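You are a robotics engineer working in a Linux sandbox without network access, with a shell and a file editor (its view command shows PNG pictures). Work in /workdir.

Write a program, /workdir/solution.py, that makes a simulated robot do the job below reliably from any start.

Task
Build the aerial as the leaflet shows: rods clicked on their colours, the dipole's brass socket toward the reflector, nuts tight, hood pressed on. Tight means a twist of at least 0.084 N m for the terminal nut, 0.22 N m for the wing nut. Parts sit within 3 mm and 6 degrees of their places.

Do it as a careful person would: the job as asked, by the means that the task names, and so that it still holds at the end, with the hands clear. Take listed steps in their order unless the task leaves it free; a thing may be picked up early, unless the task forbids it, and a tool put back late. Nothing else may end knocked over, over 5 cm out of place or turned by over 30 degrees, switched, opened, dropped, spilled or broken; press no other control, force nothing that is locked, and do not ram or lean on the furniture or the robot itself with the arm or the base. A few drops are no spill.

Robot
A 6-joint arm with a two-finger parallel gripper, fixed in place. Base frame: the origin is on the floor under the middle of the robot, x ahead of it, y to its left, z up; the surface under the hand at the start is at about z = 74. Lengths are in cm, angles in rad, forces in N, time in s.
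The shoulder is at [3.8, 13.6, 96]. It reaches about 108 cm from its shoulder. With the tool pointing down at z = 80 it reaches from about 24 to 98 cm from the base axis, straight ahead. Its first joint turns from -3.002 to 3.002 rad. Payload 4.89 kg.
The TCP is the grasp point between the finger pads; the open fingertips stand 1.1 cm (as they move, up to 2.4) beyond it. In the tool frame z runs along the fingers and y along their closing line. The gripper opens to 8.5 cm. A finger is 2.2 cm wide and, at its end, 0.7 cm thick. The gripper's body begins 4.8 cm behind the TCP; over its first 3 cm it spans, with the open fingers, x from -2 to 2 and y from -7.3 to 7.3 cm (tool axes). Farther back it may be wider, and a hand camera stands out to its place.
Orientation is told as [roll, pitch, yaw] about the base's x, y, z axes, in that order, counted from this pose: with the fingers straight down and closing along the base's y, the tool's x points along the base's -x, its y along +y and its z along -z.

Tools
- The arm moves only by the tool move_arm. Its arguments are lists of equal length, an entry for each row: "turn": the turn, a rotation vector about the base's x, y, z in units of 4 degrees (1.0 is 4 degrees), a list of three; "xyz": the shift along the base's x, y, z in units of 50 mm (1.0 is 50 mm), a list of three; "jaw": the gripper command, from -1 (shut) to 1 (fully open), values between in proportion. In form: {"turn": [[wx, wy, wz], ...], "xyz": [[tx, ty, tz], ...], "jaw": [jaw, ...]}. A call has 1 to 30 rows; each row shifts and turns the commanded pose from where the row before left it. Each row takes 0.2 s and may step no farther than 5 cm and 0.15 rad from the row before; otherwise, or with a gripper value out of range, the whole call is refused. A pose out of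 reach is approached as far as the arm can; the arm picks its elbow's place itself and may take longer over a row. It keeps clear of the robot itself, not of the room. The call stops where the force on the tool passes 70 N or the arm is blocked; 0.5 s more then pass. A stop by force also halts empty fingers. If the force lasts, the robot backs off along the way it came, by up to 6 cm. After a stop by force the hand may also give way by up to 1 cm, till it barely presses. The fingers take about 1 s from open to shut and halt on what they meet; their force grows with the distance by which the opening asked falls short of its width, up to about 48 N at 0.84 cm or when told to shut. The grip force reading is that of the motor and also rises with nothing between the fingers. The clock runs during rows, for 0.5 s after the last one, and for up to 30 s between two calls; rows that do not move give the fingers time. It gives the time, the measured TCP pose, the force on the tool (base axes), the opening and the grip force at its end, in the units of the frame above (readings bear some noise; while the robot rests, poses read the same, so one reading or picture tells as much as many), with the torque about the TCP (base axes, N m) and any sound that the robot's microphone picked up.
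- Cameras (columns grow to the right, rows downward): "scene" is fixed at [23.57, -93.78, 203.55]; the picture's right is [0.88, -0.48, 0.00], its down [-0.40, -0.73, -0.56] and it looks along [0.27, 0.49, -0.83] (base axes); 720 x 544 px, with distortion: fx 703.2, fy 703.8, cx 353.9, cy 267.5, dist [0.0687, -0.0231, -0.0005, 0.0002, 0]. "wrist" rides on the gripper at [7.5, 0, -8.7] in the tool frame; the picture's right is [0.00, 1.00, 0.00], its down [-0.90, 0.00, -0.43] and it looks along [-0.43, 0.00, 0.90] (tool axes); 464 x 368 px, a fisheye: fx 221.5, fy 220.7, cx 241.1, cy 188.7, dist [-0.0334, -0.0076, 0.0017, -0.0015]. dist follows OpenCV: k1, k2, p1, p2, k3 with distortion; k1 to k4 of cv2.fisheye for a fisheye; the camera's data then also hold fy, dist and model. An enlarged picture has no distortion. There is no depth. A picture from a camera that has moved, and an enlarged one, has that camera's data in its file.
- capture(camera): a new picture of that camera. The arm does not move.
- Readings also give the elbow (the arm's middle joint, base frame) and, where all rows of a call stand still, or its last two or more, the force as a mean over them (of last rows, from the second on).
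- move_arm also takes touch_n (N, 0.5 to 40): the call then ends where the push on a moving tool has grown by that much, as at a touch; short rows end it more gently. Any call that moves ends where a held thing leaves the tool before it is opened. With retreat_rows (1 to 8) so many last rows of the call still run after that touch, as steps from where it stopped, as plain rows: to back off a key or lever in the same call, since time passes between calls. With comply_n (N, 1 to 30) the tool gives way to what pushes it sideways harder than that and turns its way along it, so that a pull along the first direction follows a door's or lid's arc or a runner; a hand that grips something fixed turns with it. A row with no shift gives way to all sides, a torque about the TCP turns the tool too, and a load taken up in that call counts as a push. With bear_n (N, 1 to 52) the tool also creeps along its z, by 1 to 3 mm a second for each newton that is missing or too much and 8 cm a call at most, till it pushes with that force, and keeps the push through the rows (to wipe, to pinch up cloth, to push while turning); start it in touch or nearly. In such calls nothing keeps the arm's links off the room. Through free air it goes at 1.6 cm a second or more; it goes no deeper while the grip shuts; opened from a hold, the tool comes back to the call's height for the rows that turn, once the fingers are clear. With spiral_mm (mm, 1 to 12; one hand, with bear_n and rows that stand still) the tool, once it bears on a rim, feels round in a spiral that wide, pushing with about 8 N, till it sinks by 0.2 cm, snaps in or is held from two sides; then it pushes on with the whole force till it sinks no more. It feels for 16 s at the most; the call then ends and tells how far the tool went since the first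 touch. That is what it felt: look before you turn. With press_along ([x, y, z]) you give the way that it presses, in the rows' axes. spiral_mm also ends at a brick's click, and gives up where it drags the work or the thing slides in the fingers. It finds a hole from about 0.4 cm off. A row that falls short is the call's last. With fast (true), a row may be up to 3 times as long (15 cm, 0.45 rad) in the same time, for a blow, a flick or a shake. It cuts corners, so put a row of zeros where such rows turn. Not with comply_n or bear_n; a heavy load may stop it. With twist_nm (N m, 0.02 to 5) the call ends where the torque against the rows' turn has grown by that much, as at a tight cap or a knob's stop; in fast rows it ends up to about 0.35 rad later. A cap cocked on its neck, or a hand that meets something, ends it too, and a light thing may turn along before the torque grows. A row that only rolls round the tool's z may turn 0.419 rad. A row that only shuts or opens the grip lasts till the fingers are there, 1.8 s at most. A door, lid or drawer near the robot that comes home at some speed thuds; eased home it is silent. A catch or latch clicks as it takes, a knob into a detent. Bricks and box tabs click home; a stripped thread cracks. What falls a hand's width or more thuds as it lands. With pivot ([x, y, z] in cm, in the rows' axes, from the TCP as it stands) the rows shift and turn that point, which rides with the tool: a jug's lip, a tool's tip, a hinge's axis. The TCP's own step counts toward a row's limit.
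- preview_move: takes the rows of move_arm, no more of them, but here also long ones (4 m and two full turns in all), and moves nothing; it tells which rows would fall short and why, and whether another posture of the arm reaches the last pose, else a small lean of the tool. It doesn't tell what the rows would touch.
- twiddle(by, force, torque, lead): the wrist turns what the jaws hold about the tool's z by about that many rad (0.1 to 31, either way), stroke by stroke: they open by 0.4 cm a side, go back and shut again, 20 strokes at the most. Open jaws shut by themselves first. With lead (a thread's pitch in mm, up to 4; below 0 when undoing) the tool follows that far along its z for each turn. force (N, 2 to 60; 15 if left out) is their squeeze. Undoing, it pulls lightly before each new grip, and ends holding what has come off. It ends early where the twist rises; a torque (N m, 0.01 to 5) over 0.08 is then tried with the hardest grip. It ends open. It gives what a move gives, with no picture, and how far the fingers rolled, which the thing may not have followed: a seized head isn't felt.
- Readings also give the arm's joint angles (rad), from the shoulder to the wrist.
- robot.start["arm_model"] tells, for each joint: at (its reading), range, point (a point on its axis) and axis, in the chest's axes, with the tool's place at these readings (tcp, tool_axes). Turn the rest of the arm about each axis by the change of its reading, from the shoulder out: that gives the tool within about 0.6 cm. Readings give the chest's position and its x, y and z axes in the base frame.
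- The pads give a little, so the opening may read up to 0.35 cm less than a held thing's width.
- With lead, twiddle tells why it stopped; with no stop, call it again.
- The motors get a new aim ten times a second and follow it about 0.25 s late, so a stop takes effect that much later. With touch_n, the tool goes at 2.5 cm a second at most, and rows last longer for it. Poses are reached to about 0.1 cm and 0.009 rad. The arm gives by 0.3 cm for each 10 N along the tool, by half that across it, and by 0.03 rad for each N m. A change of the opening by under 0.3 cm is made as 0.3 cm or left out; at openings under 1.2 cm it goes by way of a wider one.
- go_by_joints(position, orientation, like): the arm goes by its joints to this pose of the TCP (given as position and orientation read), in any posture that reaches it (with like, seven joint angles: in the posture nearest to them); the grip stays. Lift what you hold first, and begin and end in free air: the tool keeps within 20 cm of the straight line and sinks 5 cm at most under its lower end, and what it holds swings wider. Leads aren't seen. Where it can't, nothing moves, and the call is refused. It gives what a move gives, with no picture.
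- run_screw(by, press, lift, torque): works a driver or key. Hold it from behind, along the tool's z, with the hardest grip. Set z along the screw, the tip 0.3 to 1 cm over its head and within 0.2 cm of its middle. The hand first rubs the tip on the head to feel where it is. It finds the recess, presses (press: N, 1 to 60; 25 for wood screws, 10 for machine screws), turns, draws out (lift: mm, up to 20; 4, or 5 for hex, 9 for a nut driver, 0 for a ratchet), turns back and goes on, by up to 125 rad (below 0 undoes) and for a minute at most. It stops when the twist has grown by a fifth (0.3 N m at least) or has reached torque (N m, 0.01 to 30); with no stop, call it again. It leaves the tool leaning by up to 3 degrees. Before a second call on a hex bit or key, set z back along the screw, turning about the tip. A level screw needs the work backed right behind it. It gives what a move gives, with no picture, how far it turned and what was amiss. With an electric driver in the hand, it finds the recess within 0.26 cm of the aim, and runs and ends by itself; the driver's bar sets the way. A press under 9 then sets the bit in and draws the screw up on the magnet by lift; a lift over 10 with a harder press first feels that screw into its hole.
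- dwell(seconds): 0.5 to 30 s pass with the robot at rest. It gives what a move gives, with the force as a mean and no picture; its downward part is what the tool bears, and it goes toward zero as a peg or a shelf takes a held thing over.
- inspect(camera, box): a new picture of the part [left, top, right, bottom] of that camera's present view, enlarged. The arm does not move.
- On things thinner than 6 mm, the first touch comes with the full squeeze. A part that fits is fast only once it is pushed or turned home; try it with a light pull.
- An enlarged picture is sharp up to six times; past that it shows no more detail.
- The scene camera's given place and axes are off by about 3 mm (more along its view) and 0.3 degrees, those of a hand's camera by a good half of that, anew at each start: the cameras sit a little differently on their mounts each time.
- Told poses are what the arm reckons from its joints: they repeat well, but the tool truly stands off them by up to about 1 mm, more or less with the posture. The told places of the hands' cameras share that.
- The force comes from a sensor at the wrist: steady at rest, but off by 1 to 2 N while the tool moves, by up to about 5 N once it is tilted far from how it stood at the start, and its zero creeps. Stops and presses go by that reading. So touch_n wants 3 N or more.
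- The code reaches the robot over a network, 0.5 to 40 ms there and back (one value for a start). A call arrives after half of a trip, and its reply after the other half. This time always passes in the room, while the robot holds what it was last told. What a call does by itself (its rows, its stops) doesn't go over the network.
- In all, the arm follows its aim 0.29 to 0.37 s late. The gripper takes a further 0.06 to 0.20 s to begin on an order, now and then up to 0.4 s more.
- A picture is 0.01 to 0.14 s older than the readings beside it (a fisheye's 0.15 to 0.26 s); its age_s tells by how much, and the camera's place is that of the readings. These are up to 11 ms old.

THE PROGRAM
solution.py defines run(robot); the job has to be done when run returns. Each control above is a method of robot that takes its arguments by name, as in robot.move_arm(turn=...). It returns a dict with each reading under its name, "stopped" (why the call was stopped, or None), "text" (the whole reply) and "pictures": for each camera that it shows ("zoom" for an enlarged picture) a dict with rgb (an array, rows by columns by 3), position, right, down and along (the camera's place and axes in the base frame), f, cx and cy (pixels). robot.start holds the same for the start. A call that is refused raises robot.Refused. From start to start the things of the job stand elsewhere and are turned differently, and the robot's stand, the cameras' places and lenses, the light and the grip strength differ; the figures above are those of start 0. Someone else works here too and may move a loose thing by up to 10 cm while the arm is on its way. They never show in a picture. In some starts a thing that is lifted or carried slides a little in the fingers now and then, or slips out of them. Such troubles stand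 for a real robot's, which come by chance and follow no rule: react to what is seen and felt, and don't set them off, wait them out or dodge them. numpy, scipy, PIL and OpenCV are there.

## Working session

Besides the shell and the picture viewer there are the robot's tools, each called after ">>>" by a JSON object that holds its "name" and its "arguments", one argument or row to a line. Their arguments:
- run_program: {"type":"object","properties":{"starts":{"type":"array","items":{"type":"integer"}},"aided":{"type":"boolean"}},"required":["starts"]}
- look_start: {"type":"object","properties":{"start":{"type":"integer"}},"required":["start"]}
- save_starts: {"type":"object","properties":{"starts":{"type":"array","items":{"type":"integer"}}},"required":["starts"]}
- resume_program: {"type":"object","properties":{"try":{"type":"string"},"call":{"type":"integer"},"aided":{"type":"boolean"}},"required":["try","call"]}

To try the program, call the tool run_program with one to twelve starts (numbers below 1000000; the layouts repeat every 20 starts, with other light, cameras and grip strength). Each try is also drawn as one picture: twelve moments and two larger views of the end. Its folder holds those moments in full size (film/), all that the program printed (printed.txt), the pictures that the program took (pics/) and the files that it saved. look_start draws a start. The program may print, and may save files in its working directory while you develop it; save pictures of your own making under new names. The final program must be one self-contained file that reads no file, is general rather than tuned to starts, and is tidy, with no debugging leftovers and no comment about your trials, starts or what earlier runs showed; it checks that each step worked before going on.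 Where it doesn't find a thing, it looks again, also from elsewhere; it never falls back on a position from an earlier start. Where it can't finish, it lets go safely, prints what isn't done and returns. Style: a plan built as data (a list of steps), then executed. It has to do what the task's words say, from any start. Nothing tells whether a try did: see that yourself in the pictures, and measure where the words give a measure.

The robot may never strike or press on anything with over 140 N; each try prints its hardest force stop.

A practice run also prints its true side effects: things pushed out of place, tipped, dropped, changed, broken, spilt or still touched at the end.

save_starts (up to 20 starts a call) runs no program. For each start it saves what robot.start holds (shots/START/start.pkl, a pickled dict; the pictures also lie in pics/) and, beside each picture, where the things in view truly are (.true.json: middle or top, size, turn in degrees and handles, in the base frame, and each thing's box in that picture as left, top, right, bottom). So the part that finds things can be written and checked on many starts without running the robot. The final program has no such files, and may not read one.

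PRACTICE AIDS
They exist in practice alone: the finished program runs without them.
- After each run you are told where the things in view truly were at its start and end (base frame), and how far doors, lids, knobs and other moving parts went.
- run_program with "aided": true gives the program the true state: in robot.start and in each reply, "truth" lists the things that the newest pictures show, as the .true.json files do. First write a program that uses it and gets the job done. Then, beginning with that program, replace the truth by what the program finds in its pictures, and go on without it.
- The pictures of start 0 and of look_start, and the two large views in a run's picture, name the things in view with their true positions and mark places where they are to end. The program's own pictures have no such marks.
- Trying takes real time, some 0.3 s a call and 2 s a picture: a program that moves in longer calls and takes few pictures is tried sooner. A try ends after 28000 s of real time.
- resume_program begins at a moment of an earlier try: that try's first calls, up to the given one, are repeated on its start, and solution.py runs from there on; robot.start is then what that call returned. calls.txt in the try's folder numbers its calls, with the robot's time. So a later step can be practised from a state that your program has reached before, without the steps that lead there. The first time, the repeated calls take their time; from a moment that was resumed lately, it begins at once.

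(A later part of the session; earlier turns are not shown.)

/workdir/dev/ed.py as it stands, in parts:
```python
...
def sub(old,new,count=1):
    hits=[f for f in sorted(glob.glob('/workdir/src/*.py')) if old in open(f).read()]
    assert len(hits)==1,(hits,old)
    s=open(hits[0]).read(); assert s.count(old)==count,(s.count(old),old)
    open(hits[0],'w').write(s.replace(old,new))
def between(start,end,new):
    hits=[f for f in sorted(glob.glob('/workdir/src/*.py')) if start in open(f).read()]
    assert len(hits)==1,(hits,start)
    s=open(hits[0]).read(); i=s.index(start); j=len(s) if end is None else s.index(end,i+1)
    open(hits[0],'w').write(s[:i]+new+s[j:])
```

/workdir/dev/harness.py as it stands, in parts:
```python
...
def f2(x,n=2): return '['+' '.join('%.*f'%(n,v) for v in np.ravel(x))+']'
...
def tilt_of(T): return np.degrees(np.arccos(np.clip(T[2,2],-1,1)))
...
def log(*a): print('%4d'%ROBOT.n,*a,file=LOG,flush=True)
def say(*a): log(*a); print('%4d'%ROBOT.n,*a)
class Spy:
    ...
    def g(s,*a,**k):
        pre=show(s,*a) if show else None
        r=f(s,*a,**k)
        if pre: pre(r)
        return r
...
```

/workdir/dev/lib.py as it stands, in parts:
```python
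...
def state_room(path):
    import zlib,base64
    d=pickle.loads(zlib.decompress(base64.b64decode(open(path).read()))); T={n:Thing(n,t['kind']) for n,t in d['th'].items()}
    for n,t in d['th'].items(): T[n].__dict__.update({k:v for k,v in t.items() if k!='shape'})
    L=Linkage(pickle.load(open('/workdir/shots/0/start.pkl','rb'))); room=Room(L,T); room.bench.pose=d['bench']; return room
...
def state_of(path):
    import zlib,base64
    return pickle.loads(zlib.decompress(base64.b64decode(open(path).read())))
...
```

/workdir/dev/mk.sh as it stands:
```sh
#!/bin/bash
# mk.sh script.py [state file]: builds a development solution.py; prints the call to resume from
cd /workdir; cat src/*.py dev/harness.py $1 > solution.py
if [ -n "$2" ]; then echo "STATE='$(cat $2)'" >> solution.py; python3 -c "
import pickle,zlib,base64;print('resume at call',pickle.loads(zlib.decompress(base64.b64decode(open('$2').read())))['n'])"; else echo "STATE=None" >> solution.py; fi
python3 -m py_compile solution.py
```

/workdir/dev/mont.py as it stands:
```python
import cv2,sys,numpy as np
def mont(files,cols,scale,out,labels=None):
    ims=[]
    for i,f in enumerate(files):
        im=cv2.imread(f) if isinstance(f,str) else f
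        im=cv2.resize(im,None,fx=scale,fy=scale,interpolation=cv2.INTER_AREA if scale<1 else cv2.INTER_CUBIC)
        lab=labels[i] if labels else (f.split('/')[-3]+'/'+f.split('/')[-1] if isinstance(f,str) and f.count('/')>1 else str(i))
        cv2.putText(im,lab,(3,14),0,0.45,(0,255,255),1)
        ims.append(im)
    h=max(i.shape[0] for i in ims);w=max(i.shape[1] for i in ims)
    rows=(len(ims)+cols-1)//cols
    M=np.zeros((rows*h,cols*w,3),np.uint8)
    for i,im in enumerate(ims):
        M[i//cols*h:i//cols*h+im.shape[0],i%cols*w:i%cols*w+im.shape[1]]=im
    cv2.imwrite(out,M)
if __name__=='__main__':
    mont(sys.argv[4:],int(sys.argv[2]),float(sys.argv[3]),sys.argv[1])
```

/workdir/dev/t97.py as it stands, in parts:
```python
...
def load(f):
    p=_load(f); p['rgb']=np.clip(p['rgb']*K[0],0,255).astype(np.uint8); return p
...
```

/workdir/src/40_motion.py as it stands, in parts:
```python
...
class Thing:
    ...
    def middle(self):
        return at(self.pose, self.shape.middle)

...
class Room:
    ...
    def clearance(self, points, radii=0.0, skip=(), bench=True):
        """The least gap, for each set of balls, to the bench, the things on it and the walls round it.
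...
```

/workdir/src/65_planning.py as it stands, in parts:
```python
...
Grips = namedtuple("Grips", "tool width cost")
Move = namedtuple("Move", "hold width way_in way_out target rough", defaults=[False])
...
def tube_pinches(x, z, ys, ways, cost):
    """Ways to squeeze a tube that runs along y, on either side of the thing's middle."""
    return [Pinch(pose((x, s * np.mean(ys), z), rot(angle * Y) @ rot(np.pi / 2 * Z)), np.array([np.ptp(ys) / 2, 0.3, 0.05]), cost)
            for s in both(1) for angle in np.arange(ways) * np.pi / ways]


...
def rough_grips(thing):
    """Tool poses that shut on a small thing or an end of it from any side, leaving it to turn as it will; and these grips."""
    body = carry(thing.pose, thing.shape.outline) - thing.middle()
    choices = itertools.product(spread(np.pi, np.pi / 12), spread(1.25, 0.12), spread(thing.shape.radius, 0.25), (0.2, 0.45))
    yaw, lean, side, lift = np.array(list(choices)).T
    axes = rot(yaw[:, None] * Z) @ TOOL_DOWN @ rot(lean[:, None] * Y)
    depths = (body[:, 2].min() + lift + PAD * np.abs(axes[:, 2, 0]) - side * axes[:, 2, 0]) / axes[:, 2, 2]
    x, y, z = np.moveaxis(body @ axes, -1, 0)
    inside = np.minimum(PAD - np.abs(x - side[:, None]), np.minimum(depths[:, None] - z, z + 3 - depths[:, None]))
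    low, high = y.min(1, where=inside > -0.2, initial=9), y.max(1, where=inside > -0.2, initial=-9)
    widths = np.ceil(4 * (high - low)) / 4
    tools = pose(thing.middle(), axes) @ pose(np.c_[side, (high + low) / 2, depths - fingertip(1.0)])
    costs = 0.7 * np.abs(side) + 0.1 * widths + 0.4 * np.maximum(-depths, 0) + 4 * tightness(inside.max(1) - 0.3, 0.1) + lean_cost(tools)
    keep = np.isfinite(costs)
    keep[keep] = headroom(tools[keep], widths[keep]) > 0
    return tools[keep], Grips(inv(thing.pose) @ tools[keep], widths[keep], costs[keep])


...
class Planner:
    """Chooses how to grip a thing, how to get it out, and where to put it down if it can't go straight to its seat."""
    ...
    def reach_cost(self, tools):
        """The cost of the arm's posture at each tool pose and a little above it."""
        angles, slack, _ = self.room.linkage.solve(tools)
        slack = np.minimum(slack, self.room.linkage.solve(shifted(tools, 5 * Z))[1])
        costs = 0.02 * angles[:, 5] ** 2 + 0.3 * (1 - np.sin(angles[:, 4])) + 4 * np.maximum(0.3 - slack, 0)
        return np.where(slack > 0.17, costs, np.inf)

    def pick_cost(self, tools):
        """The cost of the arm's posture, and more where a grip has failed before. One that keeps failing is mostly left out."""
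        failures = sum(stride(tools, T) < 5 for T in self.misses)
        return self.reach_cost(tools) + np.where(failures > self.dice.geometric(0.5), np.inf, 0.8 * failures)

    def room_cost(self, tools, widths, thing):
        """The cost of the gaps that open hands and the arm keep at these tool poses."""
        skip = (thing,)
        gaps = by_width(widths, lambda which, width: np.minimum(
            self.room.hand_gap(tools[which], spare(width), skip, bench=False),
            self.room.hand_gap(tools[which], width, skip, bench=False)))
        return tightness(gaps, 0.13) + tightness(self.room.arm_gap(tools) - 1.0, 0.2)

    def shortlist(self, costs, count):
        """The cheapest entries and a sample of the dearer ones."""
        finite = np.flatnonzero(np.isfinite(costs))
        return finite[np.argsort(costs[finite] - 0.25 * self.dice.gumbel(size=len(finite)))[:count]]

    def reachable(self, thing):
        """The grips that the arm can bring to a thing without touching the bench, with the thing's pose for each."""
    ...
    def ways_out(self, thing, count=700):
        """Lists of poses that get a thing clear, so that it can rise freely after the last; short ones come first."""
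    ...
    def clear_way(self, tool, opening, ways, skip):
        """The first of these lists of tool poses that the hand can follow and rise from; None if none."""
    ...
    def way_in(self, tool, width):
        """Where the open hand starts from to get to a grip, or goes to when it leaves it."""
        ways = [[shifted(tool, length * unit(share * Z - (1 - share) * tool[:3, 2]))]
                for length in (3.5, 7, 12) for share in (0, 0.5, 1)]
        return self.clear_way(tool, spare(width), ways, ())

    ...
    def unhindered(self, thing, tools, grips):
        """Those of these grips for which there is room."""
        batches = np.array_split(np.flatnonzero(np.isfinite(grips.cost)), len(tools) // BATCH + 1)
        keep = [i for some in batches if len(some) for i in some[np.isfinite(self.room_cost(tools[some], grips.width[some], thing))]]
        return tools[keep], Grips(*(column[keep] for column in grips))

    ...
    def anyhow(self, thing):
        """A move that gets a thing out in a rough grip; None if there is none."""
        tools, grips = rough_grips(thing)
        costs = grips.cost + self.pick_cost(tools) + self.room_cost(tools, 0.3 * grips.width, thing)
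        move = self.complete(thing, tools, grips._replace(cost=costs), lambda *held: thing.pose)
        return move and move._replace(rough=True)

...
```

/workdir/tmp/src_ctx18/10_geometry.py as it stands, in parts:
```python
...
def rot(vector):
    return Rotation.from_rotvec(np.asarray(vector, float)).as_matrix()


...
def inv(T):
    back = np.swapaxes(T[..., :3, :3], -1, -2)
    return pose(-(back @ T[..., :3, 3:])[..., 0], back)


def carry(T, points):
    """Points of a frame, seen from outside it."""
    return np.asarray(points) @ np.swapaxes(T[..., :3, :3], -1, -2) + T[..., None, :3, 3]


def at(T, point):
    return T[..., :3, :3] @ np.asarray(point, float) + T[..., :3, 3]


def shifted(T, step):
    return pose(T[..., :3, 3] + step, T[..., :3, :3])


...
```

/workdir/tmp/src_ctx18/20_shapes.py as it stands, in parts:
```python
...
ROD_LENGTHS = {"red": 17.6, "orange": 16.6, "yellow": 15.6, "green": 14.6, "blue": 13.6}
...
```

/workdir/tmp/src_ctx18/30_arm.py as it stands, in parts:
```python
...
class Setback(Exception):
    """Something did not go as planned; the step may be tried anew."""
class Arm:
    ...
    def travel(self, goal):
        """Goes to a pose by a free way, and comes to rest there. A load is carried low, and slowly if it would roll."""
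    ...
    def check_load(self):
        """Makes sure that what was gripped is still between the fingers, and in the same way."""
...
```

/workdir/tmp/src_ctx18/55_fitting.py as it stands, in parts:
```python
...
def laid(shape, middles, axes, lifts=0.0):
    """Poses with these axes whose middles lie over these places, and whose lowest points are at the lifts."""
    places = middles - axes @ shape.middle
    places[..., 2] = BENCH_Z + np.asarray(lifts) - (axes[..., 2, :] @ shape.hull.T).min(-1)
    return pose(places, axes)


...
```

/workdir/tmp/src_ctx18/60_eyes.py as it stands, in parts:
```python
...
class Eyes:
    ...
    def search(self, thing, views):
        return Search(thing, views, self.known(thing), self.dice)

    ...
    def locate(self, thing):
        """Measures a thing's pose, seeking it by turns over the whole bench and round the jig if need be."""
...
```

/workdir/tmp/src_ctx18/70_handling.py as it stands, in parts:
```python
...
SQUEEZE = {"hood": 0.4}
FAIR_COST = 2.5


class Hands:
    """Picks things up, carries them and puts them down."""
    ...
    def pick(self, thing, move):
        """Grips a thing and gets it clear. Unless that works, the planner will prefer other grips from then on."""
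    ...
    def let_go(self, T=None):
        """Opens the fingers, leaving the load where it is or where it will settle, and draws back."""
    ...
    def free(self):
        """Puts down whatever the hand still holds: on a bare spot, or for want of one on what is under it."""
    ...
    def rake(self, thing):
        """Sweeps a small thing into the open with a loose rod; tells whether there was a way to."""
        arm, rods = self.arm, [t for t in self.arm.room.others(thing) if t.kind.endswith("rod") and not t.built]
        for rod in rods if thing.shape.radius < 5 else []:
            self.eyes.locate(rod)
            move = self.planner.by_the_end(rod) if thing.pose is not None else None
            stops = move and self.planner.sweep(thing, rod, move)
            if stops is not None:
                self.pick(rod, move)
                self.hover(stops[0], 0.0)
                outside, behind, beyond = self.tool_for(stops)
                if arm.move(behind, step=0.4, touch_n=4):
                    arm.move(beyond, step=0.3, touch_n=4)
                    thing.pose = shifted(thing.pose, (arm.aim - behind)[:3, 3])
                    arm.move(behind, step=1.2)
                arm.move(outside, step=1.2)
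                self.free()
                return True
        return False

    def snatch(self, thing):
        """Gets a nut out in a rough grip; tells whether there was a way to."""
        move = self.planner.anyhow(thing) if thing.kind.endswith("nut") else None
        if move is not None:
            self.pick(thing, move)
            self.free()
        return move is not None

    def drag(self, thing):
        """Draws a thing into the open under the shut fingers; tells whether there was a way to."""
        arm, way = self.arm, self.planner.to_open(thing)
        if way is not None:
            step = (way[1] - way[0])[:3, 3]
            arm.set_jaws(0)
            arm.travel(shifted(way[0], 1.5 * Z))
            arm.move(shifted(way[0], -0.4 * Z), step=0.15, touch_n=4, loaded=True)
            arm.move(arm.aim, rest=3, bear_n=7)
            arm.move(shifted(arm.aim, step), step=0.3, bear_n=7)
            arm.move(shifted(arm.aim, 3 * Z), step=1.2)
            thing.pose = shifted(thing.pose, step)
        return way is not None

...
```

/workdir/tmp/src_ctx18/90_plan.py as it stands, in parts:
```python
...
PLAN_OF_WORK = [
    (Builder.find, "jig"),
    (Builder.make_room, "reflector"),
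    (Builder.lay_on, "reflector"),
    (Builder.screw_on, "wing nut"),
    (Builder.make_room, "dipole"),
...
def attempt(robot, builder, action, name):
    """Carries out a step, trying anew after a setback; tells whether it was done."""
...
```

```bash
cd /workdir; cut -d' ' -f1-2 tmp/mcr1.txt | sort | uniq -c; grep NONE tmp/mcr1.txt
```

```text
      2 NONE balun
      7 NONE blue
      5 NONE green
      3 NONE hood
      1 NONE red
      2 drag balun
      1 drag orange
     12 grip balun
     29 grip blue
     14 grip green
     14 grip hood
     16 grip orange
     16 grip red
      4 seat balun
      4 seat blue
      1 seat green
      3 seat hood
      3 seat orange
      3 seat red
NONE blue rod 091_start1064 [6.6 7.9 1. ] y [-0.8  0.5  0. ] tilt 89 13s
NONE balun 105_start163/ [-4.9 11.3  1.3] y [-1.  -0.1  0. ] tilt 89 1s
NONE blue rod 104_start314/ [-0.6  8.2  1.1] y [-0.7  0.7  0. ] tilt 89 17s
NONE hood 104_start130/ [-0.5 -1.9  1.4] y [0.8 0.6 0. ] tilt 0 21s
NONE blue rod 105_start403/ [0.6 6.  1.1] y [-0.9  0.4  0. ] tilt 89 10s
NONE green rod 105_start403/ [-0.5  8.4  1.6] y [-0.8 -0.6 -0. ] tilt 0 13s
NONE blue rod 105_start130/ [9.7 0.5 1.5] y [-1.   0.1 -0. ] tilt 0 24s
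NONE hood 092_start1069 [ 7.4 -1.5  1.5] y [-0.7 -0.7 -0. ] tilt 0 28s
NONE blue rod 092_start1069 [9.  3.3 1.5] y [-0.7  0.7  0. ] tilt 0 18s
NONE blue rod 092_start1065 [ 6.5 -0.7  1.5] y [ 0.3 -1.  -0. ] tilt 0 28s
NONE green rod 091_start1061 [ 5.3 -8.7  1.5] y [-0.9  0.4  0. ] tilt 180 20s
NONE green rod 104_start315/ [ 4.6 -1.1  1.5] y [ 0.8 -0.6 -0. ] tilt 0 28s
NONE green rod 105_start163/ [-0.8  5.9  1. ] y [-0.6  0.8  0. ] tilt 89 15s
NONE blue rod 105_start163/ [-1.8  5.4  1. ] y [-1.   0.1  0. ] tilt 89 12s
NONE green rod 105_start125/ [3.8 1.  1.5] y [-0.7  0.7  0. ] tilt 0 23s
NONE balun 105_start403/ [ 5.2 -0.1  0.7] y [0.4 0.9 0. ] tilt 180 13s
NONE hood 105_start130/ [-3.2 -5.1  1.4] y [-0.8 -0.6 -0. ] tilt 0 19s
NONE red rod 105_start15/s [ 1.1 -2.7  1.5] y [0.5 0.9 0. ] tilt 0 12s
```

```bash
cd /workdir; cp -r src tmp/src_ctx18b; cat > dev/t106.py <<'E'
# where slipped parts end, in the jig's frame
exec(open('/workdir/dev/lib.py').read())
import re
np.set_printoptions(precision=0,suppress=True,linewidth=200)
n=0; runs=0; band=[]
for f in sorted(glob.glob('runs/*/log.txt')):
    run=os.path.dirname(f)
    if int(run[5:8])<56 or not os.path.exists(run+'/state_00.txt'): continue
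    L=open(f).read().split('\n'); J=state_of(run+'/state_00.txt')['th']['jig']['pose']
    if J is None or any('DROPPING' in l for l in L): continue
    runs+=1
    for i,l in enumerate(L):
        m=re.search(r'SETBACK the (.*) slipped out',l)
        if not m: continue
        prev=[x for x in L[max(i-3,0):i] if 'left the tool' in x]
        nxt=[x for x in L[i:] if 'study %s '%m.group(1) in x and '[' in x]
        if not nxt: continue
        n+=1; q=at(inv(J),np.array(re.search(r'\[(.*?)\]',nxt[0]).group(1).split(),float))
        p=at(inv(J),np.array(re.search(r' p \[(.*?)\]',prev[-1]).group(1).split(),float)) if prev else None
        done=[x for x in L[:i] if '=== done' in x]
        if -13<q[0]<33 and abs(q[1])<12.5: band.append((m.group(1),q,p,len(done),run[5:]))
print(runs,'runs',n,'slips',len(band),'in band')
for b in sorted(band,key=lambda b:b[3]): print(*b)
E
timeout 600 python3 dev/t106.py
```

```text
74 runs 56 slips 17 in band
blue rod [-10.  -6.   2.] [-15. -10.  14.] 1 082_start1040
yellow rod [-6. 10.  1.] [-16.   6.  19.] 1 104_start206
reflector [18. -4.  1.] [20. -6.  7.] 2 065_start1007
reflector [19. 10.  1.] [20. 11.  6.] 2 066_start1012
wing nut [ 1. -7.  1.] [16. -7. 14.] 2 068_start1002
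reflector [-0.  7.  4.] [-8.  3. 14.] 2 079_start1030
reflector [6. 7. 3.] [ 4. 12. 16.] 2 079_start1034
reflector [-8. -0.  6.] None 2 082_start1041
wing nut [-3. -1.  2.] None 3 062_start1000
wing nut [22. -7.  1.] [10. -5. 10.] 3 062_start1002
second nut [3. 2. 2.] [-0.  2. 14.] 8 065_start1009
second nut [-2.  2.  1.] [-0.  2. 14.] 8 091_start1059
hood [16.  9.  1.] [ 9.  5. 20.] 9 065_start1009
hood [12. 11.  2.] [14. 13.  7.] 9 104_start130
yellow rod [11. -8.  1.] [ 16. -12.  14.] 10 082_start1041
yellow rod [23.  4.  4.] [17. -0. 11.] 15 105_start163
blue rod [ 0. -6.  1.] [ -8. -11.  13.] 19 105_start130
```

```bash
cd /workdir; cat > dev/t107.py <<'E'
exec(open('/workdir/dev/lib.py').read())
np.set_printoptions(precision=1,suppress=True,linewidth=200)
cases=[c for c in pickle.load(open('tmp/mcr1.pkl','rb')) if c[0]=='NONE']
if sys.argv[1]=='6':
    old=pinches_of
    def pinches_of(kind):
        return old(kind)+(tube_pinches(0,1.2,(1.5,ROD_LENGTHS[kind[:-4]]/2-.6),6,2.5) if kind.endswith('rod') else [])
for how,f,name,T in cases:
    room=state_room(f); t=room.things[name]; t.pose=T; P=Planner(room); L=inv(room.things['jig'].pose)@T; t0=time.time()
    if abs(at(L,t.shape.middle)[1])<2.5 or sys.argv[1]=='6' and not name.endswith('rod'): continue
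    a=P.reachable(t); tools,g=P.unhindered(t,*a); ways=P.ways_out(t); some=P.shortlist(g.cost,60)
    ins=[i for i in some if P.way_in(tools[i],g.width[i]) is not None]
    outs=[i for i in ins if P.clear_way(tools[i],g.width[i],(w@inv(t.pose)@tools[i] for w in ways),(t,)) is not None]
    print(name,f[5:18],at(L,t.shape.middle),'y',L[:3,1],'z',L[:3,2],'base',carry(inv(room.things['jig'].pose),room.linkage.base)[0,:2],'reach',np.isfinite(a[1].cost).sum(),'free',len(tools),'ways',len(ways),'in',len(ins),'out',len(outs),'%ds'%(time.time()-t0),flush=True)
E
(timeout 550 python3 dev/t107.py 2 > tmp/a.txt 2>&1 &); timeout 550 python3 dev/t107.py 6 > tmp/b.txt 2>&1; cat tmp/a.txt; echo; cat tmp/b.txt
```

```text
blue rod 091_start1064 [6.6 7.9 1. ] y [-0.8  0.5  0. ] z [0.5 0.8 0. ] base [  0.1 -50.3] reach 24636 free 0 ways 14 in 0 out 0 16s
balun 105_start163/ [-4.9 11.3  1.3] y [-1.  -0.1  0. ] z [-0.1  1.   0. ] base [ 30.  -75.3] reach 1755 free 0 ways 14 in 0 out 0 1s
blue rod 104_start314/ [-0.6  8.2  1.1] y [-0.7  0.7  0. ] z [-0.7 -0.7 -0. ] base [ -1.2 -62.2] reach 27373 free 0 ways 14 in 0 out 0 22s
blue rod 105_start403/ [0.6 6.  1.1] y [-0.9  0.4  0. ] z [-0.4 -0.9 -0. ] base [ 29.9 -75.3] reach 18108 free 0 ways 14 in 0 out 0 19s
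green rod 105_start403/ [-0.5  8.4  1.6] y [-0.8 -0.6 -0. ] z [ 0. -0.  1.] base [ 29.9 -75.3] reach 24129 free 0 ways 14 in 0 out 0 19s
blue rod 092_start1069 [9.  3.3 1.5] y [-0.7  0.7  0. ] z [ 0. -0.  1.] base [  0.2 -60.4] reach 38584 free 0 ways 14 in 0 out 0 31s
green rod 091_start1061 [ 5.3 -8.7  1.5] y [-0.9  0.4  0. ] z [-0.  0. -1.] base [  4.3 -47.2] reach 23781 free 541 ways 14 in 0 out 0 17s
green rod 105_start163/ [-0.8  5.9  1. ] y [-0.6  0.8  0. ] z [0.8 0.6 0. ] base [ 30.  -75.3] reach 18390 free 0 ways 14 in 0 out 0 22s
blue rod 105_start163/ [-1.8  5.4  1. ] y [-1.   0.1  0. ] z [-0.1 -1.  -0. ] base [ 30.  -75.3] reach 18473 free 0 ways 14 in 0 out 0 20s
hood 105_start130/ [-3.2 -5.1  1.4] y [-0.8 -0.6 -0. ] z [-0. -0.  1.] base [  0.1 -50.4] reach 26828 free 0 ways 14 in 0 out 0 23s
red rod 105_start15/s [ 1.1 -2.7  1.5] y [0.5 0.9 0. ] z [-0. -0.  1.] base [  0.2 -45.3] reach 17209 free 0 ways 14 in 0 out 0 24s

blue rod 091_start1064 [6.6 7.9 1. ] y [-0.8  0.5  0. ] z [0.5 0.8 0. ] base [  0.1 -50.3] reach 28240 free 36 ways 14 in 36 out 28 20s
blue rod 104_start314/ [-0.6  8.2  1.1] y [-0.7  0.7  0. ] z [-0.7 -0.7 -0. ] base [ -1.2 -62.2] reach 30810 free 8 ways 14 in 8 out 6 23s
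blue rod 105_start403/ [0.6 6.  1.1] y [-0.9  0.4  0. ] z [-0.4 -0.9 -0. ] base [ 29.9 -75.3] reach 20394 free 0 ways 14 in 0 out 0 20s
green rod 105_start403/ [-0.5  8.4  1.6] y [-0.8 -0.6 -0. ] z [ 0. -0.  1.] base [ 29.9 -75.3] reach 35774 free 372 ways 14 in 28 out 8 30s
blue rod 092_start1069 [9.  3.3 1.5] y [-0.7  0.7  0. ] z [ 0. -0.  1.] base [  0.2 -60.4] reach 64600 free 10 ways 14 in 10 out 0 47s
green rod 091_start1061 [ 5.3 -8.7  1.5] y [-0.9  0.4  0. ] z [-0.  0. -1.] base [  4.3 -47.2] reach 24979 free 648 ways 14 in 0 out 0 17s
green rod 105_start163/ [-0.8  5.9  1. ] y [-0.6  0.8  0. ] z [0.8 0.6 0. ] base [ 30.  -75.3] reach 20220 free 0 ways 14 in 0 out 0 23s
blue rod 105_start163/ [-1.8  5.4  1. ] y [-1.   0.1  0. ] z [-0.1 -1.  -0. ] base [ 30.  -75.3] reach 20909 free 0 ways 14 in 0 out 0 22s
red rod 105_start15/s [ 1.1 -2.7  1.5] y [0.5 0.9 0. ] z [-0. -0.  1.] base [  0.2 -45.3] reach 30543 free 227 ways 14 in 60 out 0 40s
```

```bash
cd /workdir; cat > dev/t108.py <<'E'
exec(open('/workdir/dev/lib.py').read())
np.set_printoptions(precision=1,suppress=True,linewidth=200)
cases=[c for c in pickle.load(open('tmp/mcr1.pkl','rb')) if c[0]=='NONE'][int(sys.argv[1])::2]
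for how,f,name,T in cases:
    room=state_room(f); t=room.things[name]; t.pose=T; P=Planner(room); J=room.things['jig'].pose; L=inv(J)@T; t0=time.time()
    tools,g=rough_grips(t); n=len(tools); g=g._replace(cost=g.cost+P.pick_cost(tools))
    tools,g=P.unhindered(t,tools,g); ways=P.ways_out(t); some=P.shortlist(g.cost,60)
    ins=[i for i in some if P.way_in(tools[i],g.width[i]) is not None]
    outs=[i for i in ins if P.clear_way(tools[i],g.width[i],(w@inv(t.pose)@tools[i] for w in ways),(t,)) is not None]
    print(name,f[5:18],at(L,t.shape.middle),'y',L[:3,1],'z',L[:3,2],'all',n,'free',len(tools),'ways',len(ways),'in',len(ins),'out',len(outs),'%ds'%(time.time()-t0),flush=True)
    for i in (outs or ins)[:2]: print('      w',g.width[i],(inv(J)@tools[i])[:3,3],'z',(inv(J)@tools[i])[:3,2],'y',(inv(J)@tools[i])[:3,1])
E
(timeout 550 python3 dev/t108.py 0 > tmp/a.txt 2>&1 &); timeout 550 python3 dev/t108.py 1 > tmp/b.txt 2>&1; sleep 20; cat tmp/a.txt; echo; cat tmp/b.txt
```

```text
<string>:340: RuntimeWarning: invalid value encountered in sqrt
Traceback (most recent call last):
  File "/workdir/dev/t108.py", line 6, in <module>
    tools,g=rough_grips(t); n=len(tools); g=g._replace(cost=g.cost+P.pick_cost(tools))
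            ~~~~~~~~~~~^^^
  File "<string>", line 1656, in rough_grips
  File "<string>", line 1690, in headroom
  File "<string>", line 1680, in by_width
  File "<string>", line 1688, in lowest_ball
  File "scipy/spatial/_qhull.pyx", line 2492, in scipy.spatial._qhull.ConvexHull.__init__
  File "scipy/spatial/_qhull.pyx", line 284, in scipy.spatial._qhull._Qhull.__init__
ValueError: Points cannot contain NaN

balun 105_start163/ [-4.9 11.3  1.3] y [-1.  -0.1  0. ] z [-0.1  1.   0. ] all 15951 free 84 ways 14 in 58 out 38 6s
      w 2.25 [-4.2 10.8  3.1] z [-0.2  0.1 -1. ] y [-0.4 -0.9 -0. ]
      w 1.75 [-4.6 11.2  3.1] z [-0.2  0.  -1. ] y [0.1 1.  0. ]
hood 104_start130/ [-0.5 -1.9  1.4] y [0.8 0.6 0. ] z [-0. -0.  1.] all 25326 free 11 ways 14 in 11 out 0 26s
<string>:340: RuntimeWarning: invalid value encountered in sqrt
      w 5.0 [ 3.3 -0.2  3.1] z [-0.3 -0.  -0.9] y [ 0.1 -1.  -0. ]
      w 5.5 [ 2.8 -0.4  3.1] z [-0.6 -0.1 -0.8] y [-0.1  1.   0. ]
Traceback (most recent call last):
  File "/workdir/dev/t108.py", line 6, in <module>
    tools,g=rough_grips(t); n=len(tools); g=g._replace(cost=g.cost+P.pick_cost(tools))
            ~~~~~~~~~~~^^^
  File "<string>", line 1656, in rough_grips
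  File "<string>", line 1690, in headroom
  File "<string>", line 1680, in by_width
  File "<string>", line 1688, in lowest_ball
  File "scipy/spatial/_qhull.pyx", line 2492, in scipy.spatial._qhull.ConvexHull.__init__
  File "scipy/spatial/_qhull.pyx", line 284, in scipy.spatial._qhull._Qhull.__init__
ValueError: Points cannot contain NaN
```

```bash
cd /workdir; cp -r src tmp/src_try; sed -i 's/    keep = np.isfinite(costs)$/    keep = np.isfinite(costs) \& (widths < 5)/' src/65_planning.py; diff -r src tmp/src_ctx18b; (timeout 550 python3 dev/t108.py 0 > tmp/a.txt 2>&1 &); timeout 550 python3 dev/t108.py 1 > tmp/b.txt 2>&1; sleep 30; cat tmp/a.txt; echo; cat tmp/b.txt
```

```text
diff -r src/65_planning.py tmp/src_ctx18b/65_planning.py
94c94
<     keep = np.isfinite(costs) & (widths < 5)
---
>     keep = np.isfinite(costs)
blue rod 091_start1064 [6.6 7.9 1. ] y [-0.8  0.5  0. ] z [0.5 0.8 0. ] all 20904 free 235 ways 14 in 59 out 3 20s
      w 3.25 [8.9 7.9 3. ] z [-0.1 -0.  -1. ] y [-0.1  1.   0. ]
      w 2.0 [ 2.3 11.7  2.9] z [-0.3 -0.  -0.9] y [-0.1  1.   0. ]
blue rod 104_start314/ [-0.6  8.2  1.1] y [-0.7  0.7  0. ] z [-0.7 -0.7 -0. ] all 20964 free 181 ways 14 in 58 out 29 25s
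      w 3.75 [-2.8  8.6  2.9] z [ 0.3 -0.  -0.9] y [0.1 1.  0. ]
      w 2.75 [-3.2  8.7  2.9] z [ 0.2 -0.  -1. ] y [-0.1 -1.  -0. ]
blue rod 105_start403/ [0.6 6.  1.1] y [-0.9  0.4  0. ] z [-0.4 -0.9 -0. ] all 21000 free 28 ways 14 in 28 out 0 23s
      w 1.25 [-4.5  6.9  2.7] z [-0.  0. -1.] y [0.1 1.  0. ]
      w 1.25 [-3.4  6.4  2.9] z [ 0.2 -0.  -1. ] y [0.1 1.  0. ]
blue rod 105_start130/ [9.7 0.5 1.5] y [-1.   0.1 -0. ] z [-0. -0.  1.] all 22914 free 0 ways 14 in 0 out 0 28s
blue rod 092_start1069 [9.  3.3 1.5] y [-0.7  0.7  0. ] z [ 0. -0.  1.] all 22914 free 0 ways 14 in 0 out 0 23s
green rod 091_start1061 [ 5.3 -8.7  1.5] y [-0.9  0.4  0. ] z [-0.  0. -1.] all 16216 free 814 ways 14 in 36 out 16 15s
      w 2.25 [ 3.9 -8.3  2.6] z [-0.  0. -1.] y [-0.1 -1.  -0. ]
      w 3.5 [ 5.9 -9.7  3.1] z [-0.1  0.2 -1. ] y [-0.9 -0.4 -0. ]
green rod 105_start163/ [-0.8  5.9  1. ] y [-0.6  0.8  0. ] z [0.8 0.6 0. ] all 22655 free 37 ways 14 in 37 out 15 23s
      w 1.75 [-4.6 11.6  3.2] z [-0.2  0.  -1. ] y [-0.1 -1.  -0. ]
      w 1.75 [-4.6 11.6  3.2] z [-0.2  0.  -1. ] y [0.1 1.  0. ]
green rod 105_start125/ [3.8 1.  1.5] y [-0.7  0.7  0. ] z [ 0. -0.  1.] all 24658 free 0 ways 10 in 0 out 0 28s

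balun 105_start163/ [-4.9 11.3  1.3] y [-1.  -0.1  0. ] z [-0.1  1.   0. ] all 13885 free 84 ways 14 in 58 out 38 6s
      w 2.25 [-4.2 10.8  3.1] z [-0.2  0.1 -1. ] y [-0.4 -0.9 -0. ]
      w 1.75 [-4.6 11.2  3.1] z [-0.2  0.  -1. ] y [0.1 1.  0. ]
hood 104_start130/ [-0.5 -1.9  1.4] y [0.8 0.6 0. ] z [-0. -0.  1.] all 8604 free 0 ways 14 in 0 out 0 13s
green rod 105_start403/ [-0.5  8.4  1.6] y [-0.8 -0.6 -0. ] z [ 0. -0.  1.] all 24716 free 250 ways 14 in 49 out 49 18s
      w 3.0 [ 4.2 11.8  2.8] z [-0.1  0.  -1. ] y [0.1 1.  0. ]
      w 2.5 [ 4.5 12.   2.7] z [-0.  0. -1.] y [0.1 1.  0. ]
hood 092_start1069 [ 7.4 -1.5  1.5] y [-0.7 -0.7 -0. ] z [ 0. -0.  1.] all 9250 free 146 ways 14 in 58 out 52 11s
      w 4.75 [ 7.9 -5.4  2.8] z [-0.2  0.5 -0.8] y [0.9 0.4 0. ]
      w 3.75 [ 7.9 -5.7  3.1] z [-0.2  0.4 -0.9] y [0.9 0.4 0. ]
blue rod 092_start1065 [ 6.5 -0.7  1.5] y [ 0.3 -1.  -0. ] z [-0. -0.  1.] all 22962 free 85 ways 14 in 54 out 24 27s
      w 0.75 [ 8.9 -7.8  2.6] z [-0.3  0.7 -0.7] y [-0.9 -0.4 -0. ]
      w 1.0 [ 8.5 -7.6  2.6] z [-0.1  0.7 -0.7] y [-1.  -0.1 -0. ]
green rod 104_start315/ [ 4.6 -1.1  1.5] y [ 0.8 -0.6 -0. ] z [-0. -0.  1.] all 24662 free 14 ways 11 in 13 out 3 33s
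      w 0.75 [11.5 -6.6  2.1] z [-0.7  0.6 -0.4] y [0.6 0.8 0. ]
      w 1.0 [10.8 -6.6  2.1] z [-0.6  0.7 -0.4] y [0.8 0.6 0. ]
blue rod 105_start163/ [-1.8  5.4  1. ] y [-1.   0.1  0. ] z [-0.1 -1.  -0. ] all 21034 free 0 ways 14 in 0 out 0 19s
balun 105_start403/ [ 5.2 -0.1  0.7] y [0.4 0.9 0. ] z [-0.  0. -1.] all 11888 free 16 ways 14 in 16 out 0 8s
      w 4.75 [7.  0.9 3. ] z [-0.1 -0.  -1. ] y [ 0.1 -1.  -0. ]
      w 4.75 [ 4.9 -0.8  3.1] z [-0.2 -0.1 -1. ] y [ 0.4 -0.9 -0. ]
red rod 105_start15/s [ 1.1 -2.7  1.5] y [0.5 0.9 0. ] z [-0. -0.  1.] all 29600 free 157 ways 14 in 55 out 41 31s
      w 4.75 [-2.3 -8.2  3.1] z [ 0.5  0.1 -0.9] y [-0.1  1.   0. ]
      w 3.75 [-2.8 -8.7  2.8] z [ 0.3  0.  -0.9] y [-0.1  1.   0. ]
```

```bash
cd /workdir; cat > tmp/e1.py <<'E'
exec(open('/workdir/dev/ed.py').read())
between('''    def snatch(self, thing):''','''    def drag(self, thing):''','''    def snatch(self, thing):
        """Gets a thing out in a rough grip; tells whether there was a way to. A long one swings round, so it isn't carried off."""
        move = self.planner.anyhow(thing) if thing.kind not in SQUEEZE else None
        if move is not None:
            self.pick(thing, move)
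            if thing.shape.radius > SMALL:
                self.let_go()
            self.free()
        return move is not None

''')
sub('''for rod in rods if thing.shape.radius < 5 else []:''','''for rod in rods if thing.shape.radius < SMALL else []:''')
sub('''FAIR_COST = 2.5
''','''FAIR_COST = 2.5
SMALL = 5.0
''')
sub('''"""Tool poses that shut on a small thing or an end of it from any side''','''"""Tool poses that shut on some part of a thing from any side''')
E
python3 tmp/e1.py; cat dev/drop.py; sed -n 237,339p src/60_eyes.py
```

```text
DICE=np.random.default_rng(); DROPPED=[]
_rows=Arm.rows
def rows(s,poses):
    r=_rows(s,poses); n=len(poses)
    if s.load and getattr(s,'travelling',False) and n>9 and s.load.thing.name not in DROPPED and DICE.random()<(.3 if 'rod' in s.load.thing.name else .7):
        i=DICE.integers(0,n-7); DROPPED.append(s.load.thing.name); say('DROPPING',s.load.thing.name,'near',f2(poses[i+2][:3,3],0),'lean %d'%lean(poses[i+2]))
        for j in range(i,i+4): r['jaw'][j]=min(s.jaw+.6,1)
        s.late=True
    return r
Arm.rows=rows
_travel=Arm.travel
def travel(s,g):
    s.travelling=True
    try: return _travel(s,g)
    finally: s.travelling=False
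Arm.travel=travel
def script(B):
    t0=time.process_time()
    for i,(action,name) in enumerate(PLAN_OF_WORK):
        if i<getattr(B,'step',0): continue
        ok=attempt(ROBOT,B,action,name); B.step=i+1; save(B,'%02d'%i); log('=== done',ok,action.__name__,name,'t',B.arm.reply.get('t'),'cpu %d'%(time.process_time()-t0))
        if not ok: say('FAILED',action.__name__,name); return
    say('BUILT')
    def follow(self, things, views):
        """Seeks near by those of the things that the views show to have moved."""
        for thing in [t for t in things if not t.built and t.pose is not None and self.gone(t, views)]:
            search, before = self.search(thing, views), thing.middle()
            T = search.run(lambda places: np.linalg.norm(places - before, axis=-1) < 14 + thing.shape.radius)
            thing.pose = self.aligned(thing, T, views) if T is not None and search.quality(T)[0] > FOUND + 0.1 else None

    def study(self, thing, yaw=0.0):
        """Measures a thing's pose from close by; tells whether it was there to be measured."""
        before, wide, close = thing.middle(), [], []
        self.arm.spread()
        tools = self.viewpoints(thing, yaw)
        if tools is None:
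            return thing.lose()
        for tool in tools if gap(self.arm.aim, tools[0])[0] < gap(self.arm.aim, tools[-1])[0] else tools[::-1]:
            self.arm.travel(tool)
            wide.append(self.view(before, max(11, thing.shape.radius + 2)))
            close.append(self.view(before, min(thing.shape.radius + 1.6, 4.8)))
        self.follow([thing] + self.room.others(thing), wide)
        if thing.pose is None or np.linalg.norm(thing.middle() - before) > 1.5:
            return False
        views = close + wide if thing.shape.radius > 4 else close
        search = self.search(thing, views)
        T = search.run(lambda places: np.linalg.norm(places - before, axis=-1) < 3 + 0.3 * thing.shape.radius, [thing.pose], 4000)
        fits = [self.settled(thing, *fit_edges(thing.shape, T, views, self.known(thing), LOOSE), views)]
        fits += self.rivals(thing, T, search, views) if thing.kind in ("reflector", "dipole", "hood") else []
        T, edges = max(fits, key=lambda fit: search.quality(fit[0])[0] + fit[1])
        thing.pose = self.right_way_round(thing, T, search, close)
        if search.quality(thing.pose)[0] + edges < 0.55 or edges < 0.25 or self.room.buried(thing, thing.middle()[None])[0]:
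            return thing.lose()
        return np.linalg.norm(thing.middle() - before) < 1.5

    def settled(self, thing, T, edges, views):
        """The pose laid flat on the bench, where that fits the edges about as well and clashes with nothing."""
        upward = T[:3, :3] @ max(rests_of(thing.kind)[:, 2], key=lambda up: up @ T[2, :3])
        swing = swing_onto(upward, Z)
        flat = laid(thing.shape, at(T, thing.shape.middle), rot(swing) @ T[:3, :3])
        flat, share = fit_edges(thing.shape, flat, views, self.known(thing), FLUSH, 0.2 + 1.5 * np.linalg.norm(swing))
        free = self.room.clearance(carry(flat, thing.shape.outline), 0.0, (thing,), bench=False) > -0.1
        return (flat, share) if free and share > 0.85 * edges else (shifted(T, max(-lowest(thing.shape, T), 0) * Z), edges)

    def rivals(self, thing, T, search, views):
        """More fits of a long thing of one colour, which looks much the same turned over or shifted along its length."""
        shape, known, across = thing.shape, self.known(thing), unit(np.cross(T[:3, 1], Z))
        level = np.c_[across, np.cross(Z, across), Z]
        middles = carry(pose(at(T, shape.middle), level), [(x, y, 0) for x in spread(1.6, 0.1) for y in spread(1.6, 0.15)])
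        tipped = [rot(yaw * Z) @ level @ rest for rest in rests_of(thing.kind)[1:-1] for yaw in (0, np.pi)]
        grids = [laid(shape, middles, np.tile(axes, (len(middles), 1, 1))) for axes in tipped]
        loose = [T @ pose(y * Y) for y in both(0.45)] + [overturned(thing, T)] * (thing.kind == "reflector")
        return ([fit_edges(shape, grid[search.score(grid).argmax()], views, known, FLUSH) for grid in grids]
                + [self.settled(thing, *fit_edges(shape, near, views, known, LOOSE), views) for near in loose])

    def locate(self, thing):
        """Measures a thing's pose, seeking it by turns over the whole bench and round the jig if need be."""
        turns = itertools.cycle((False, True))
        for attempt in range(6):
            if thing.pose is None:
                self.survey(next(turns))
            if thing.pose is not None and self.study(thing, self.dice.uniform(-1.5, 1.5) * (attempt > 1)):
                return
        raise Setback("the %s is not to be found" % thing.name)

    def still_there(self, thing):
        """Whether a picture of what lies before the fingers agrees with a thing's pose."""
        views = [self.view(self.focus(thing, thing.pose), min(thing.shape.radius + 1.5, 5))]
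        T, edges = fit_edges(thing.shape, thing.pose, views, self.known(thing), NUDGED, 0.4, views[0].camera[:3, :3])
        quality, seen = self.search(thing, views).quality(T)
        moved = np.linalg.norm(at(T, thing.shape.middle) - thing.middle())
        return seen < 0.15 or (quality + edges > 0.2 and edges > 0.2 and moved < 0.35)

    def measures_true(self, thing):
        """Whether a new measurement bears out a thing's pose; if not, the measurement takes its place."""
        supposed, middle = thing.pose, thing.middle()
        if self.study(thing) and np.linalg.norm(thing.middle() - middle) < 0.45:
            thing.pose = supposed
        return thing.pose is supposed

    def in_hand(self, thing, hold):
        """How a thing sits in the fingers: as supposed but for a small sideways error, unless it has clearly slid."""
        tool, shape, known = self.arm.tool, thing.shape, self.known(thing)
        views = [self.view(self.focus(thing, tool @ hold), min(shape.radius + 1.5, 5))]
        near, share = fit_edges(shape, tool @ hold, views, known, PINCHED, 0.15, tool[:3, :3])
        far, better = max((fit_edges(shape, tool @ hold, views, known, SLID, reach, tool[:3, :3]) for reach in (0.5, 1.2)),
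                          key=lambda fit: fit[1])
        return inv(tool) @ (far if better > share + 0.22 else near)

    def focus(self, thing, T):
        """The point of a thing's length that is nearest to the fingers."""
        along = at(inv(T), self.arm.tool[:3, 3])[1]
        return at(T, thing.shape.middle + Y * np.clip(along, *both(max(thing.shape.high[1] - 4, 0))))

    @staticmethod
    def right_way_round(thing, T, search, views):
        """Tells apart the poses of a thing that have almost the same outline."""
        if thing.kind in LEADS and LEADS[thing.kind](T, views) < 0:
            T = overturned(thing, T)
        if thing.kind == "dipole":
            twins = np.array([T, T @ pose(axes=rot(np.pi * Z))])
            return twins[search.weigh(twins)[0].argmax()]
        if thing.kind == "nut":
            level = unit(np.cross(Z, T[:3, 2])) if abs(T[2, 2]) < 0.95 else T[:3, 1]
            return pose(T[:3, 3], np.c_[np.cross(level, T[:3, 2]), level, T[:3, 2]])
        return T
```

```bash
cd /workdir; cat > dev/hide.py <<'E'
# puts the blue rod under the built elements, then lets only the resorts get it out
def hide(B,t,dice):
    room,P,H,arm=B.room,B.planner,B.hands,B.arm; J=room.things['jig'].pose
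    B.eyes.locate(t); real=t.pose
    for k in range(400):
        p=at(J,(dice.uniform(-3,10),dice.choice([-1,1])*dice.uniform(5.5,9),0))
        T=laid(t.shape,p.copy(),rot(dice.uniform(-np.pi,np.pi)*Z)@real[:3,:3],0.)
        if room.clearance(carry(T,t.shape.outline),0.0,(t,),bench=False)<.2 or not .45<abs((inv(J)@T)[0,1])<.95: continue
        t.pose=T; tools,g=P.reachable(t); some=P.shortlist(np.where(g.width<1,g.cost,np.inf),1200)
        ok=[i for i in some[np.isfinite(P.room_cost(tools[some],g.width[some],t))]]; ways=P.ways_out(t) if ok else []
        for i in ok[:25]:
            t.pose=T; wi=P.way_in(tools[i],g.width[i]); wo=None if wi is None else P.clear_way(tools[i],g.width[i],(w@inv(T)@tools[i] for w in ways),(t,))
            t.pose=real
            if wo is None: continue
            tool=real@g.tool[i]
            if not np.isfinite(P.reach_cost(tool[None])+P.room_cost(tool[None],g.width[i:i+1],t))[0]: continue
            w=P.way_in(tool,g.width[i])
            if w is None: continue
            say('HIDING at',f2(at(inv(J)@T,t.shape.middle),1),f2((inv(J)@T)[:3,1],1),'tilt %d'%tilt_of(T))
            H.pick(t,Move(inv(g.tool[i]),g.width[i],[w[0],tool],[shifted(tool,3*Z)],T))
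            arm.travel(shifted(wo[-1],4*Z)); arm.move(*wo[::-1],shifted(tools[i],.1*Z),step=.8,touch_n=10); arm.check_load(); H.let_go(T); return
    t.pose=real; raise Setback('no hiding place')
def script(B):
    dice=np.random.default_rng(); t=B.things['blue rod']; J=B.things['jig'].pose
    for k in range(6):
        try: B.hands.free(); hide(B,t,dice); break
        except Setback: pass
    global rough_grips
    bench,seat,rough,snatch=Planner.to_bench,Planner.to_seat,rough_grips,Hands.snatch
    def only(thing):
        tools,g=rough(thing); k=np.abs(tools[:,:3,1]@J[:3,1])>.96
        return tools[k],Grips(*(c[k] for c in g))
    def snatched(s,thing):
        Planner.to_bench,Planner.to_seat=bench,seat; r=snatch(s,thing); say('SNATCHED',r,f2(at(inv(J),thing.middle()),1)); return r
    Planner.to_bench=Planner.to_seat=lambda *a:None; rough_grips=only; B.hands.resorts[1]=lambda thing:snatched(B.hands,thing)
    for i,(action,name) in enumerate(PLAN_OF_WORK):
        if i<19: continue
        ok=attempt(ROBOT,B,action,name)
        if not ok: say('FAILED',action.__name__,name); return
    say('BUILT')
E
dev/mk.sh dev/hide.py runs/105_start125/state_17.txt
```

```text
resume at call 831
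```

>>> {"name": "resume_program", "arguments": {
  "try": "105_start125",
  "call": 831
}}

```text
start 125: the program ran to its end; ended at 1409 s after 93 calls; force stops 0; side effects: none; picture: runs/107_start125/film.png
truly, at the start (base frame, cm): reflector bar middle [69.0, 24.5, 75.6], turned -67.0 degrees; balun board middle [59.0, 6.6, 74.6], turned 42.0 degrees; wing nut middle [72.7, 0.1, 74.7], turned -92.0 degrees; folded dipole middle [81.5, -12.7, 76.3], turned 96.0 degrees; terminal nut middle [61.0, -9.5, 74.6], turned 165.0 degrees; terminal nut middle [55.6, -2.6, 74.6], turned -134.0 degrees; weather hood middle [77.2, -32.5, 75.4], turned 118.0 degrees; director rod middle [59.9, 35.7, 75.0], turned -113.0 degrees; director rod middle [53.3, 51.2, 75.0], turned -21.0 degrees; director rod middle [86.4, 19.8, 75.0], turned 173.0 degrees; director rod middle [78.8, 53.9, 75.0], turned -62.0 degrees; director rod middle [68.6, 67.8, 75.0], turned 88.0 degrees; long batten middle [60.6, 49.2, 75.2], turned -89.0 degrees
truly, at the end (base frame, cm): reflector bar middle [71.3, 37.8, 79.8], turned -90.0 degrees; wing nut middle [71.3, 37.8, 81.7], turned 110.0 degrees; folded dipole middle [71.3, 30.5, 81.0], turned -90.0 degrees; weather hood middle [71.3, 30.0, 83.1], turned 90.0 degrees; director rod middle [71.3, 23.5, 80.3], turned -90.0 degrees; director rod middle [71.3, 18.0, 80.3], turned -90.0 degrees; director rod middle [71.3, 12.5, 80.3], turned -90.0 degrees; director rod middle [71.3, 7.0, 80.3], turned -90.0 degrees; director rod middle [71.3, 1.5, 80.3], turned -90.0 degrees; short batten middle [74.8, -11.0, 75.2], turned -87.0 degrees; narrow board middle [68.3, -21.8, 74.4], turned -90.0 degrees; leaflet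 middle [103.3, 24.1, 87.3], turned -87.0 degrees
 840 HIDING at [8.8 -7.8 1.0] [0.7 -0.7 -0.0] tilt 89
 869 SNATCHED True [9.6 -11.6 2.3]
 924 BUILT
```

```bash
cd /workdir; cut -c1-200 runs/107_start125/log.txt; ls runs/107_start125/pics | grep png | head -40 | tr '\n' ' '
```

```text
 840 study blue rod True [68.6 67.9 75.0] tilt 89 lift 0.00 
 840 HIDING at [8.8 -7.8 1.0] [0.7 -0.7 -0.0] tilt 89
 840 pick blue rod w0.60 lean 25/25 hold [4.08 0.90 3.81] out [0.0 0.0 3.0] to [63.7 21.0 75.0] tilt 89
 846   gripped 0.81
 849     move_arm {'touch_n': 10} 11 p [59.21 17.95 76.88] F [-0.3 0.8 -0.3] M [-0.15 0.00 -0.03] op 0.81  
 860 study blue rod True [63.4 21.2 75.0] tilt 89 lift -0.00 
 860 pick blue rod w4.50 lean 0/0 hold [-0.25 -0.19 1.89] out [-3.6 -0.8 1.3] to [63.6 21.0 75.0] tilt 89
 867   gripped 3.0
 869 SNATCHED True [9.6 -11.6 2.3]
 879 study blue rod True [59.7 20.5 75.0] tilt 89 lift 0.00 
 879 pick blue rod w2.52 lean 49/39 hold [1.08 0.00 2.17] out [0.0 0.0 3.0] to [59.8 -7.0 75.2] tilt 0
 885   gripped 2.56
 887   in_hand blue rod near [0.01 -0.09 0.00][-0.0 0.0 0.0] 0.39 far [-0.27 -0.15 0.25][0.0 -2.2 -0.0] 0.32 
 889     move_arm {'touch_n': 3} 8 p [58.34 -8.66 76.55] F [0.4 1.3 -1.1] M [-0.11 0.01 -0.03] op 2.56 stopped in row 8: touch 
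 901 study blue rod True [59.9 -7.1 75.5] tilt 0 lift 0.01 
 901 pick blue rod w2.00 lean 0/0 hold [-0.00 -0.00 2.52] out [-0.0 0.0 3.0] to [71.2 1.5 80.1] tilt 0
 907   gripped 2.0
 909   in_hand blue rod near [0.07 0.09 0.00][0.0 -0.0 -0.0] 0.37 far [-0.02 0.07 0.14][-0.0 2.2 -0.0] 0.46 
 911     move_arm {'touch_n': 5} 9 p [71.35 1.50 82.89] F [-0.7 1.1 1.3] M [-0.18 -0.05 0.04] op 2.0 stopped in row 9: touch 
 912   brought blue rod [-0.06 0.06 0.09]
 918     move_arm {'touch_n': 3} 13 p [71.25 1.58 84.37] F [0.4 0.5 0.8] M [-0.08 0.06 0.02] op 0.0 stopped in row 7: touch 
 922     move_arm {} 2 p [71.20 1.57 84.23] F [-5.1 0.2 16.5] M [0.02 0.14 0.03] op 0.0  heard: snap
 924 BUILT
888_zoom.png 889_zoom.png 891_zoom.png 892_zoom.png 894_zoom.png 895_zoom.png 899_zoom.png 909_zoom.png 910_zoom.png 912_zoom.png 913_zoom.png 915_zoom.png 916_zoom.png 919_zoom.png 929_zoom.png 930_zoom.png 932_zoom.png 933_zoom.png 935_zoom.png 936_zoom.png 939_zoom.png 944_zoom.png 951_zoom.png 952_zoom.png 954_zoom.png 955_zoom.png 957_zoom.png 958_zoom.png 961_zoom.png 966_zoom.png 972_zoom.png 
```

```bash
cd /workdir; sed -i 's/dice.uniform(5.5,9)/dice.uniform(4.5,7.5)/; s/dice.uniform(-3,10)/dice.uniform(-4,8)/' dev/hide.py; dev/mk.sh dev/hide.py runs/105_start125/state_17.txt
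```

```text
resume at call 831
```

>>> {"name": "resume_program", "arguments": {
  "try": "105_start125",
  "call": 831
}}

```text
start 125: the program ran to its end; ended at 1448 s after 104 calls; force stops 0; side effects: none; picture: runs/108_start125/film.png
truly, at the start (base frame, cm): reflector bar middle [69.0, 24.5, 75.6], turned -67.0 degrees; balun board middle [59.0, 6.6, 74.6], turned 42.0 degrees; wing nut middle [72.7, 0.1, 74.7], turned -92.0 degrees; folded dipole middle [81.5, -12.7, 76.3], turned 96.0 degrees; terminal nut middle [61.0, -9.5, 74.6], turned 165.0 degrees; terminal nut middle [55.6, -2.6, 74.6], turned -134.0 degrees; weather hood middle [77.2, -32.5, 75.4], turned 118.0 degrees; director rod middle [59.9, 35.7, 75.0], turned -113.0 degrees; director rod middle [53.3, 51.2, 75.0], turned -21.0 degrees; director rod middle [86.4, 19.8, 75.0], turned 173.0 degrees; director rod middle [78.8, 53.9, 75.0], turned -62.0 degrees; director rod middle [68.6, 67.8, 75.0], turned 88.0 degrees; long batten middle [60.6, 49.2, 75.2], turned -89.0 degrees
truly, at the end (base frame, cm): reflector bar middle [71.3, 37.8, 79.8], turned -90.0 degrees; wing nut middle [71.3, 37.8, 81.7], turned 110.0 degrees; folded dipole middle [71.3, 30.5, 81.0], turned -90.0 degrees; weather hood middle [71.3, 30.0, 83.1], turned 90.0 degrees; director rod middle [71.3, 23.5, 80.3], turned -90.0 degrees; director rod middle [71.3, 18.0, 80.3], turned -90.0 degrees; director rod middle [71.3, 12.5, 80.3], turned -90.0 degrees; director rod middle [71.3, 7.0, 80.3], turned -90.0 degrees; director rod middle [71.3, 1.5, 80.3], turned -90.0 degrees; short batten middle [74.8, -11.0, 75.2], turned -87.0 degrees; narrow board middle [68.3, -21.8,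 74.4], turned -90.0 degrees; leaflet middle [103.3, 24.1, 87.3], turned -87.0 degrees
 840 HIDING at [2.6 -6.5 1.0] [0.9 -0.5 -0.0] tilt 89
 871 SNATCHED True [3.4 -11.5 2.4]
 935 BUILT
```

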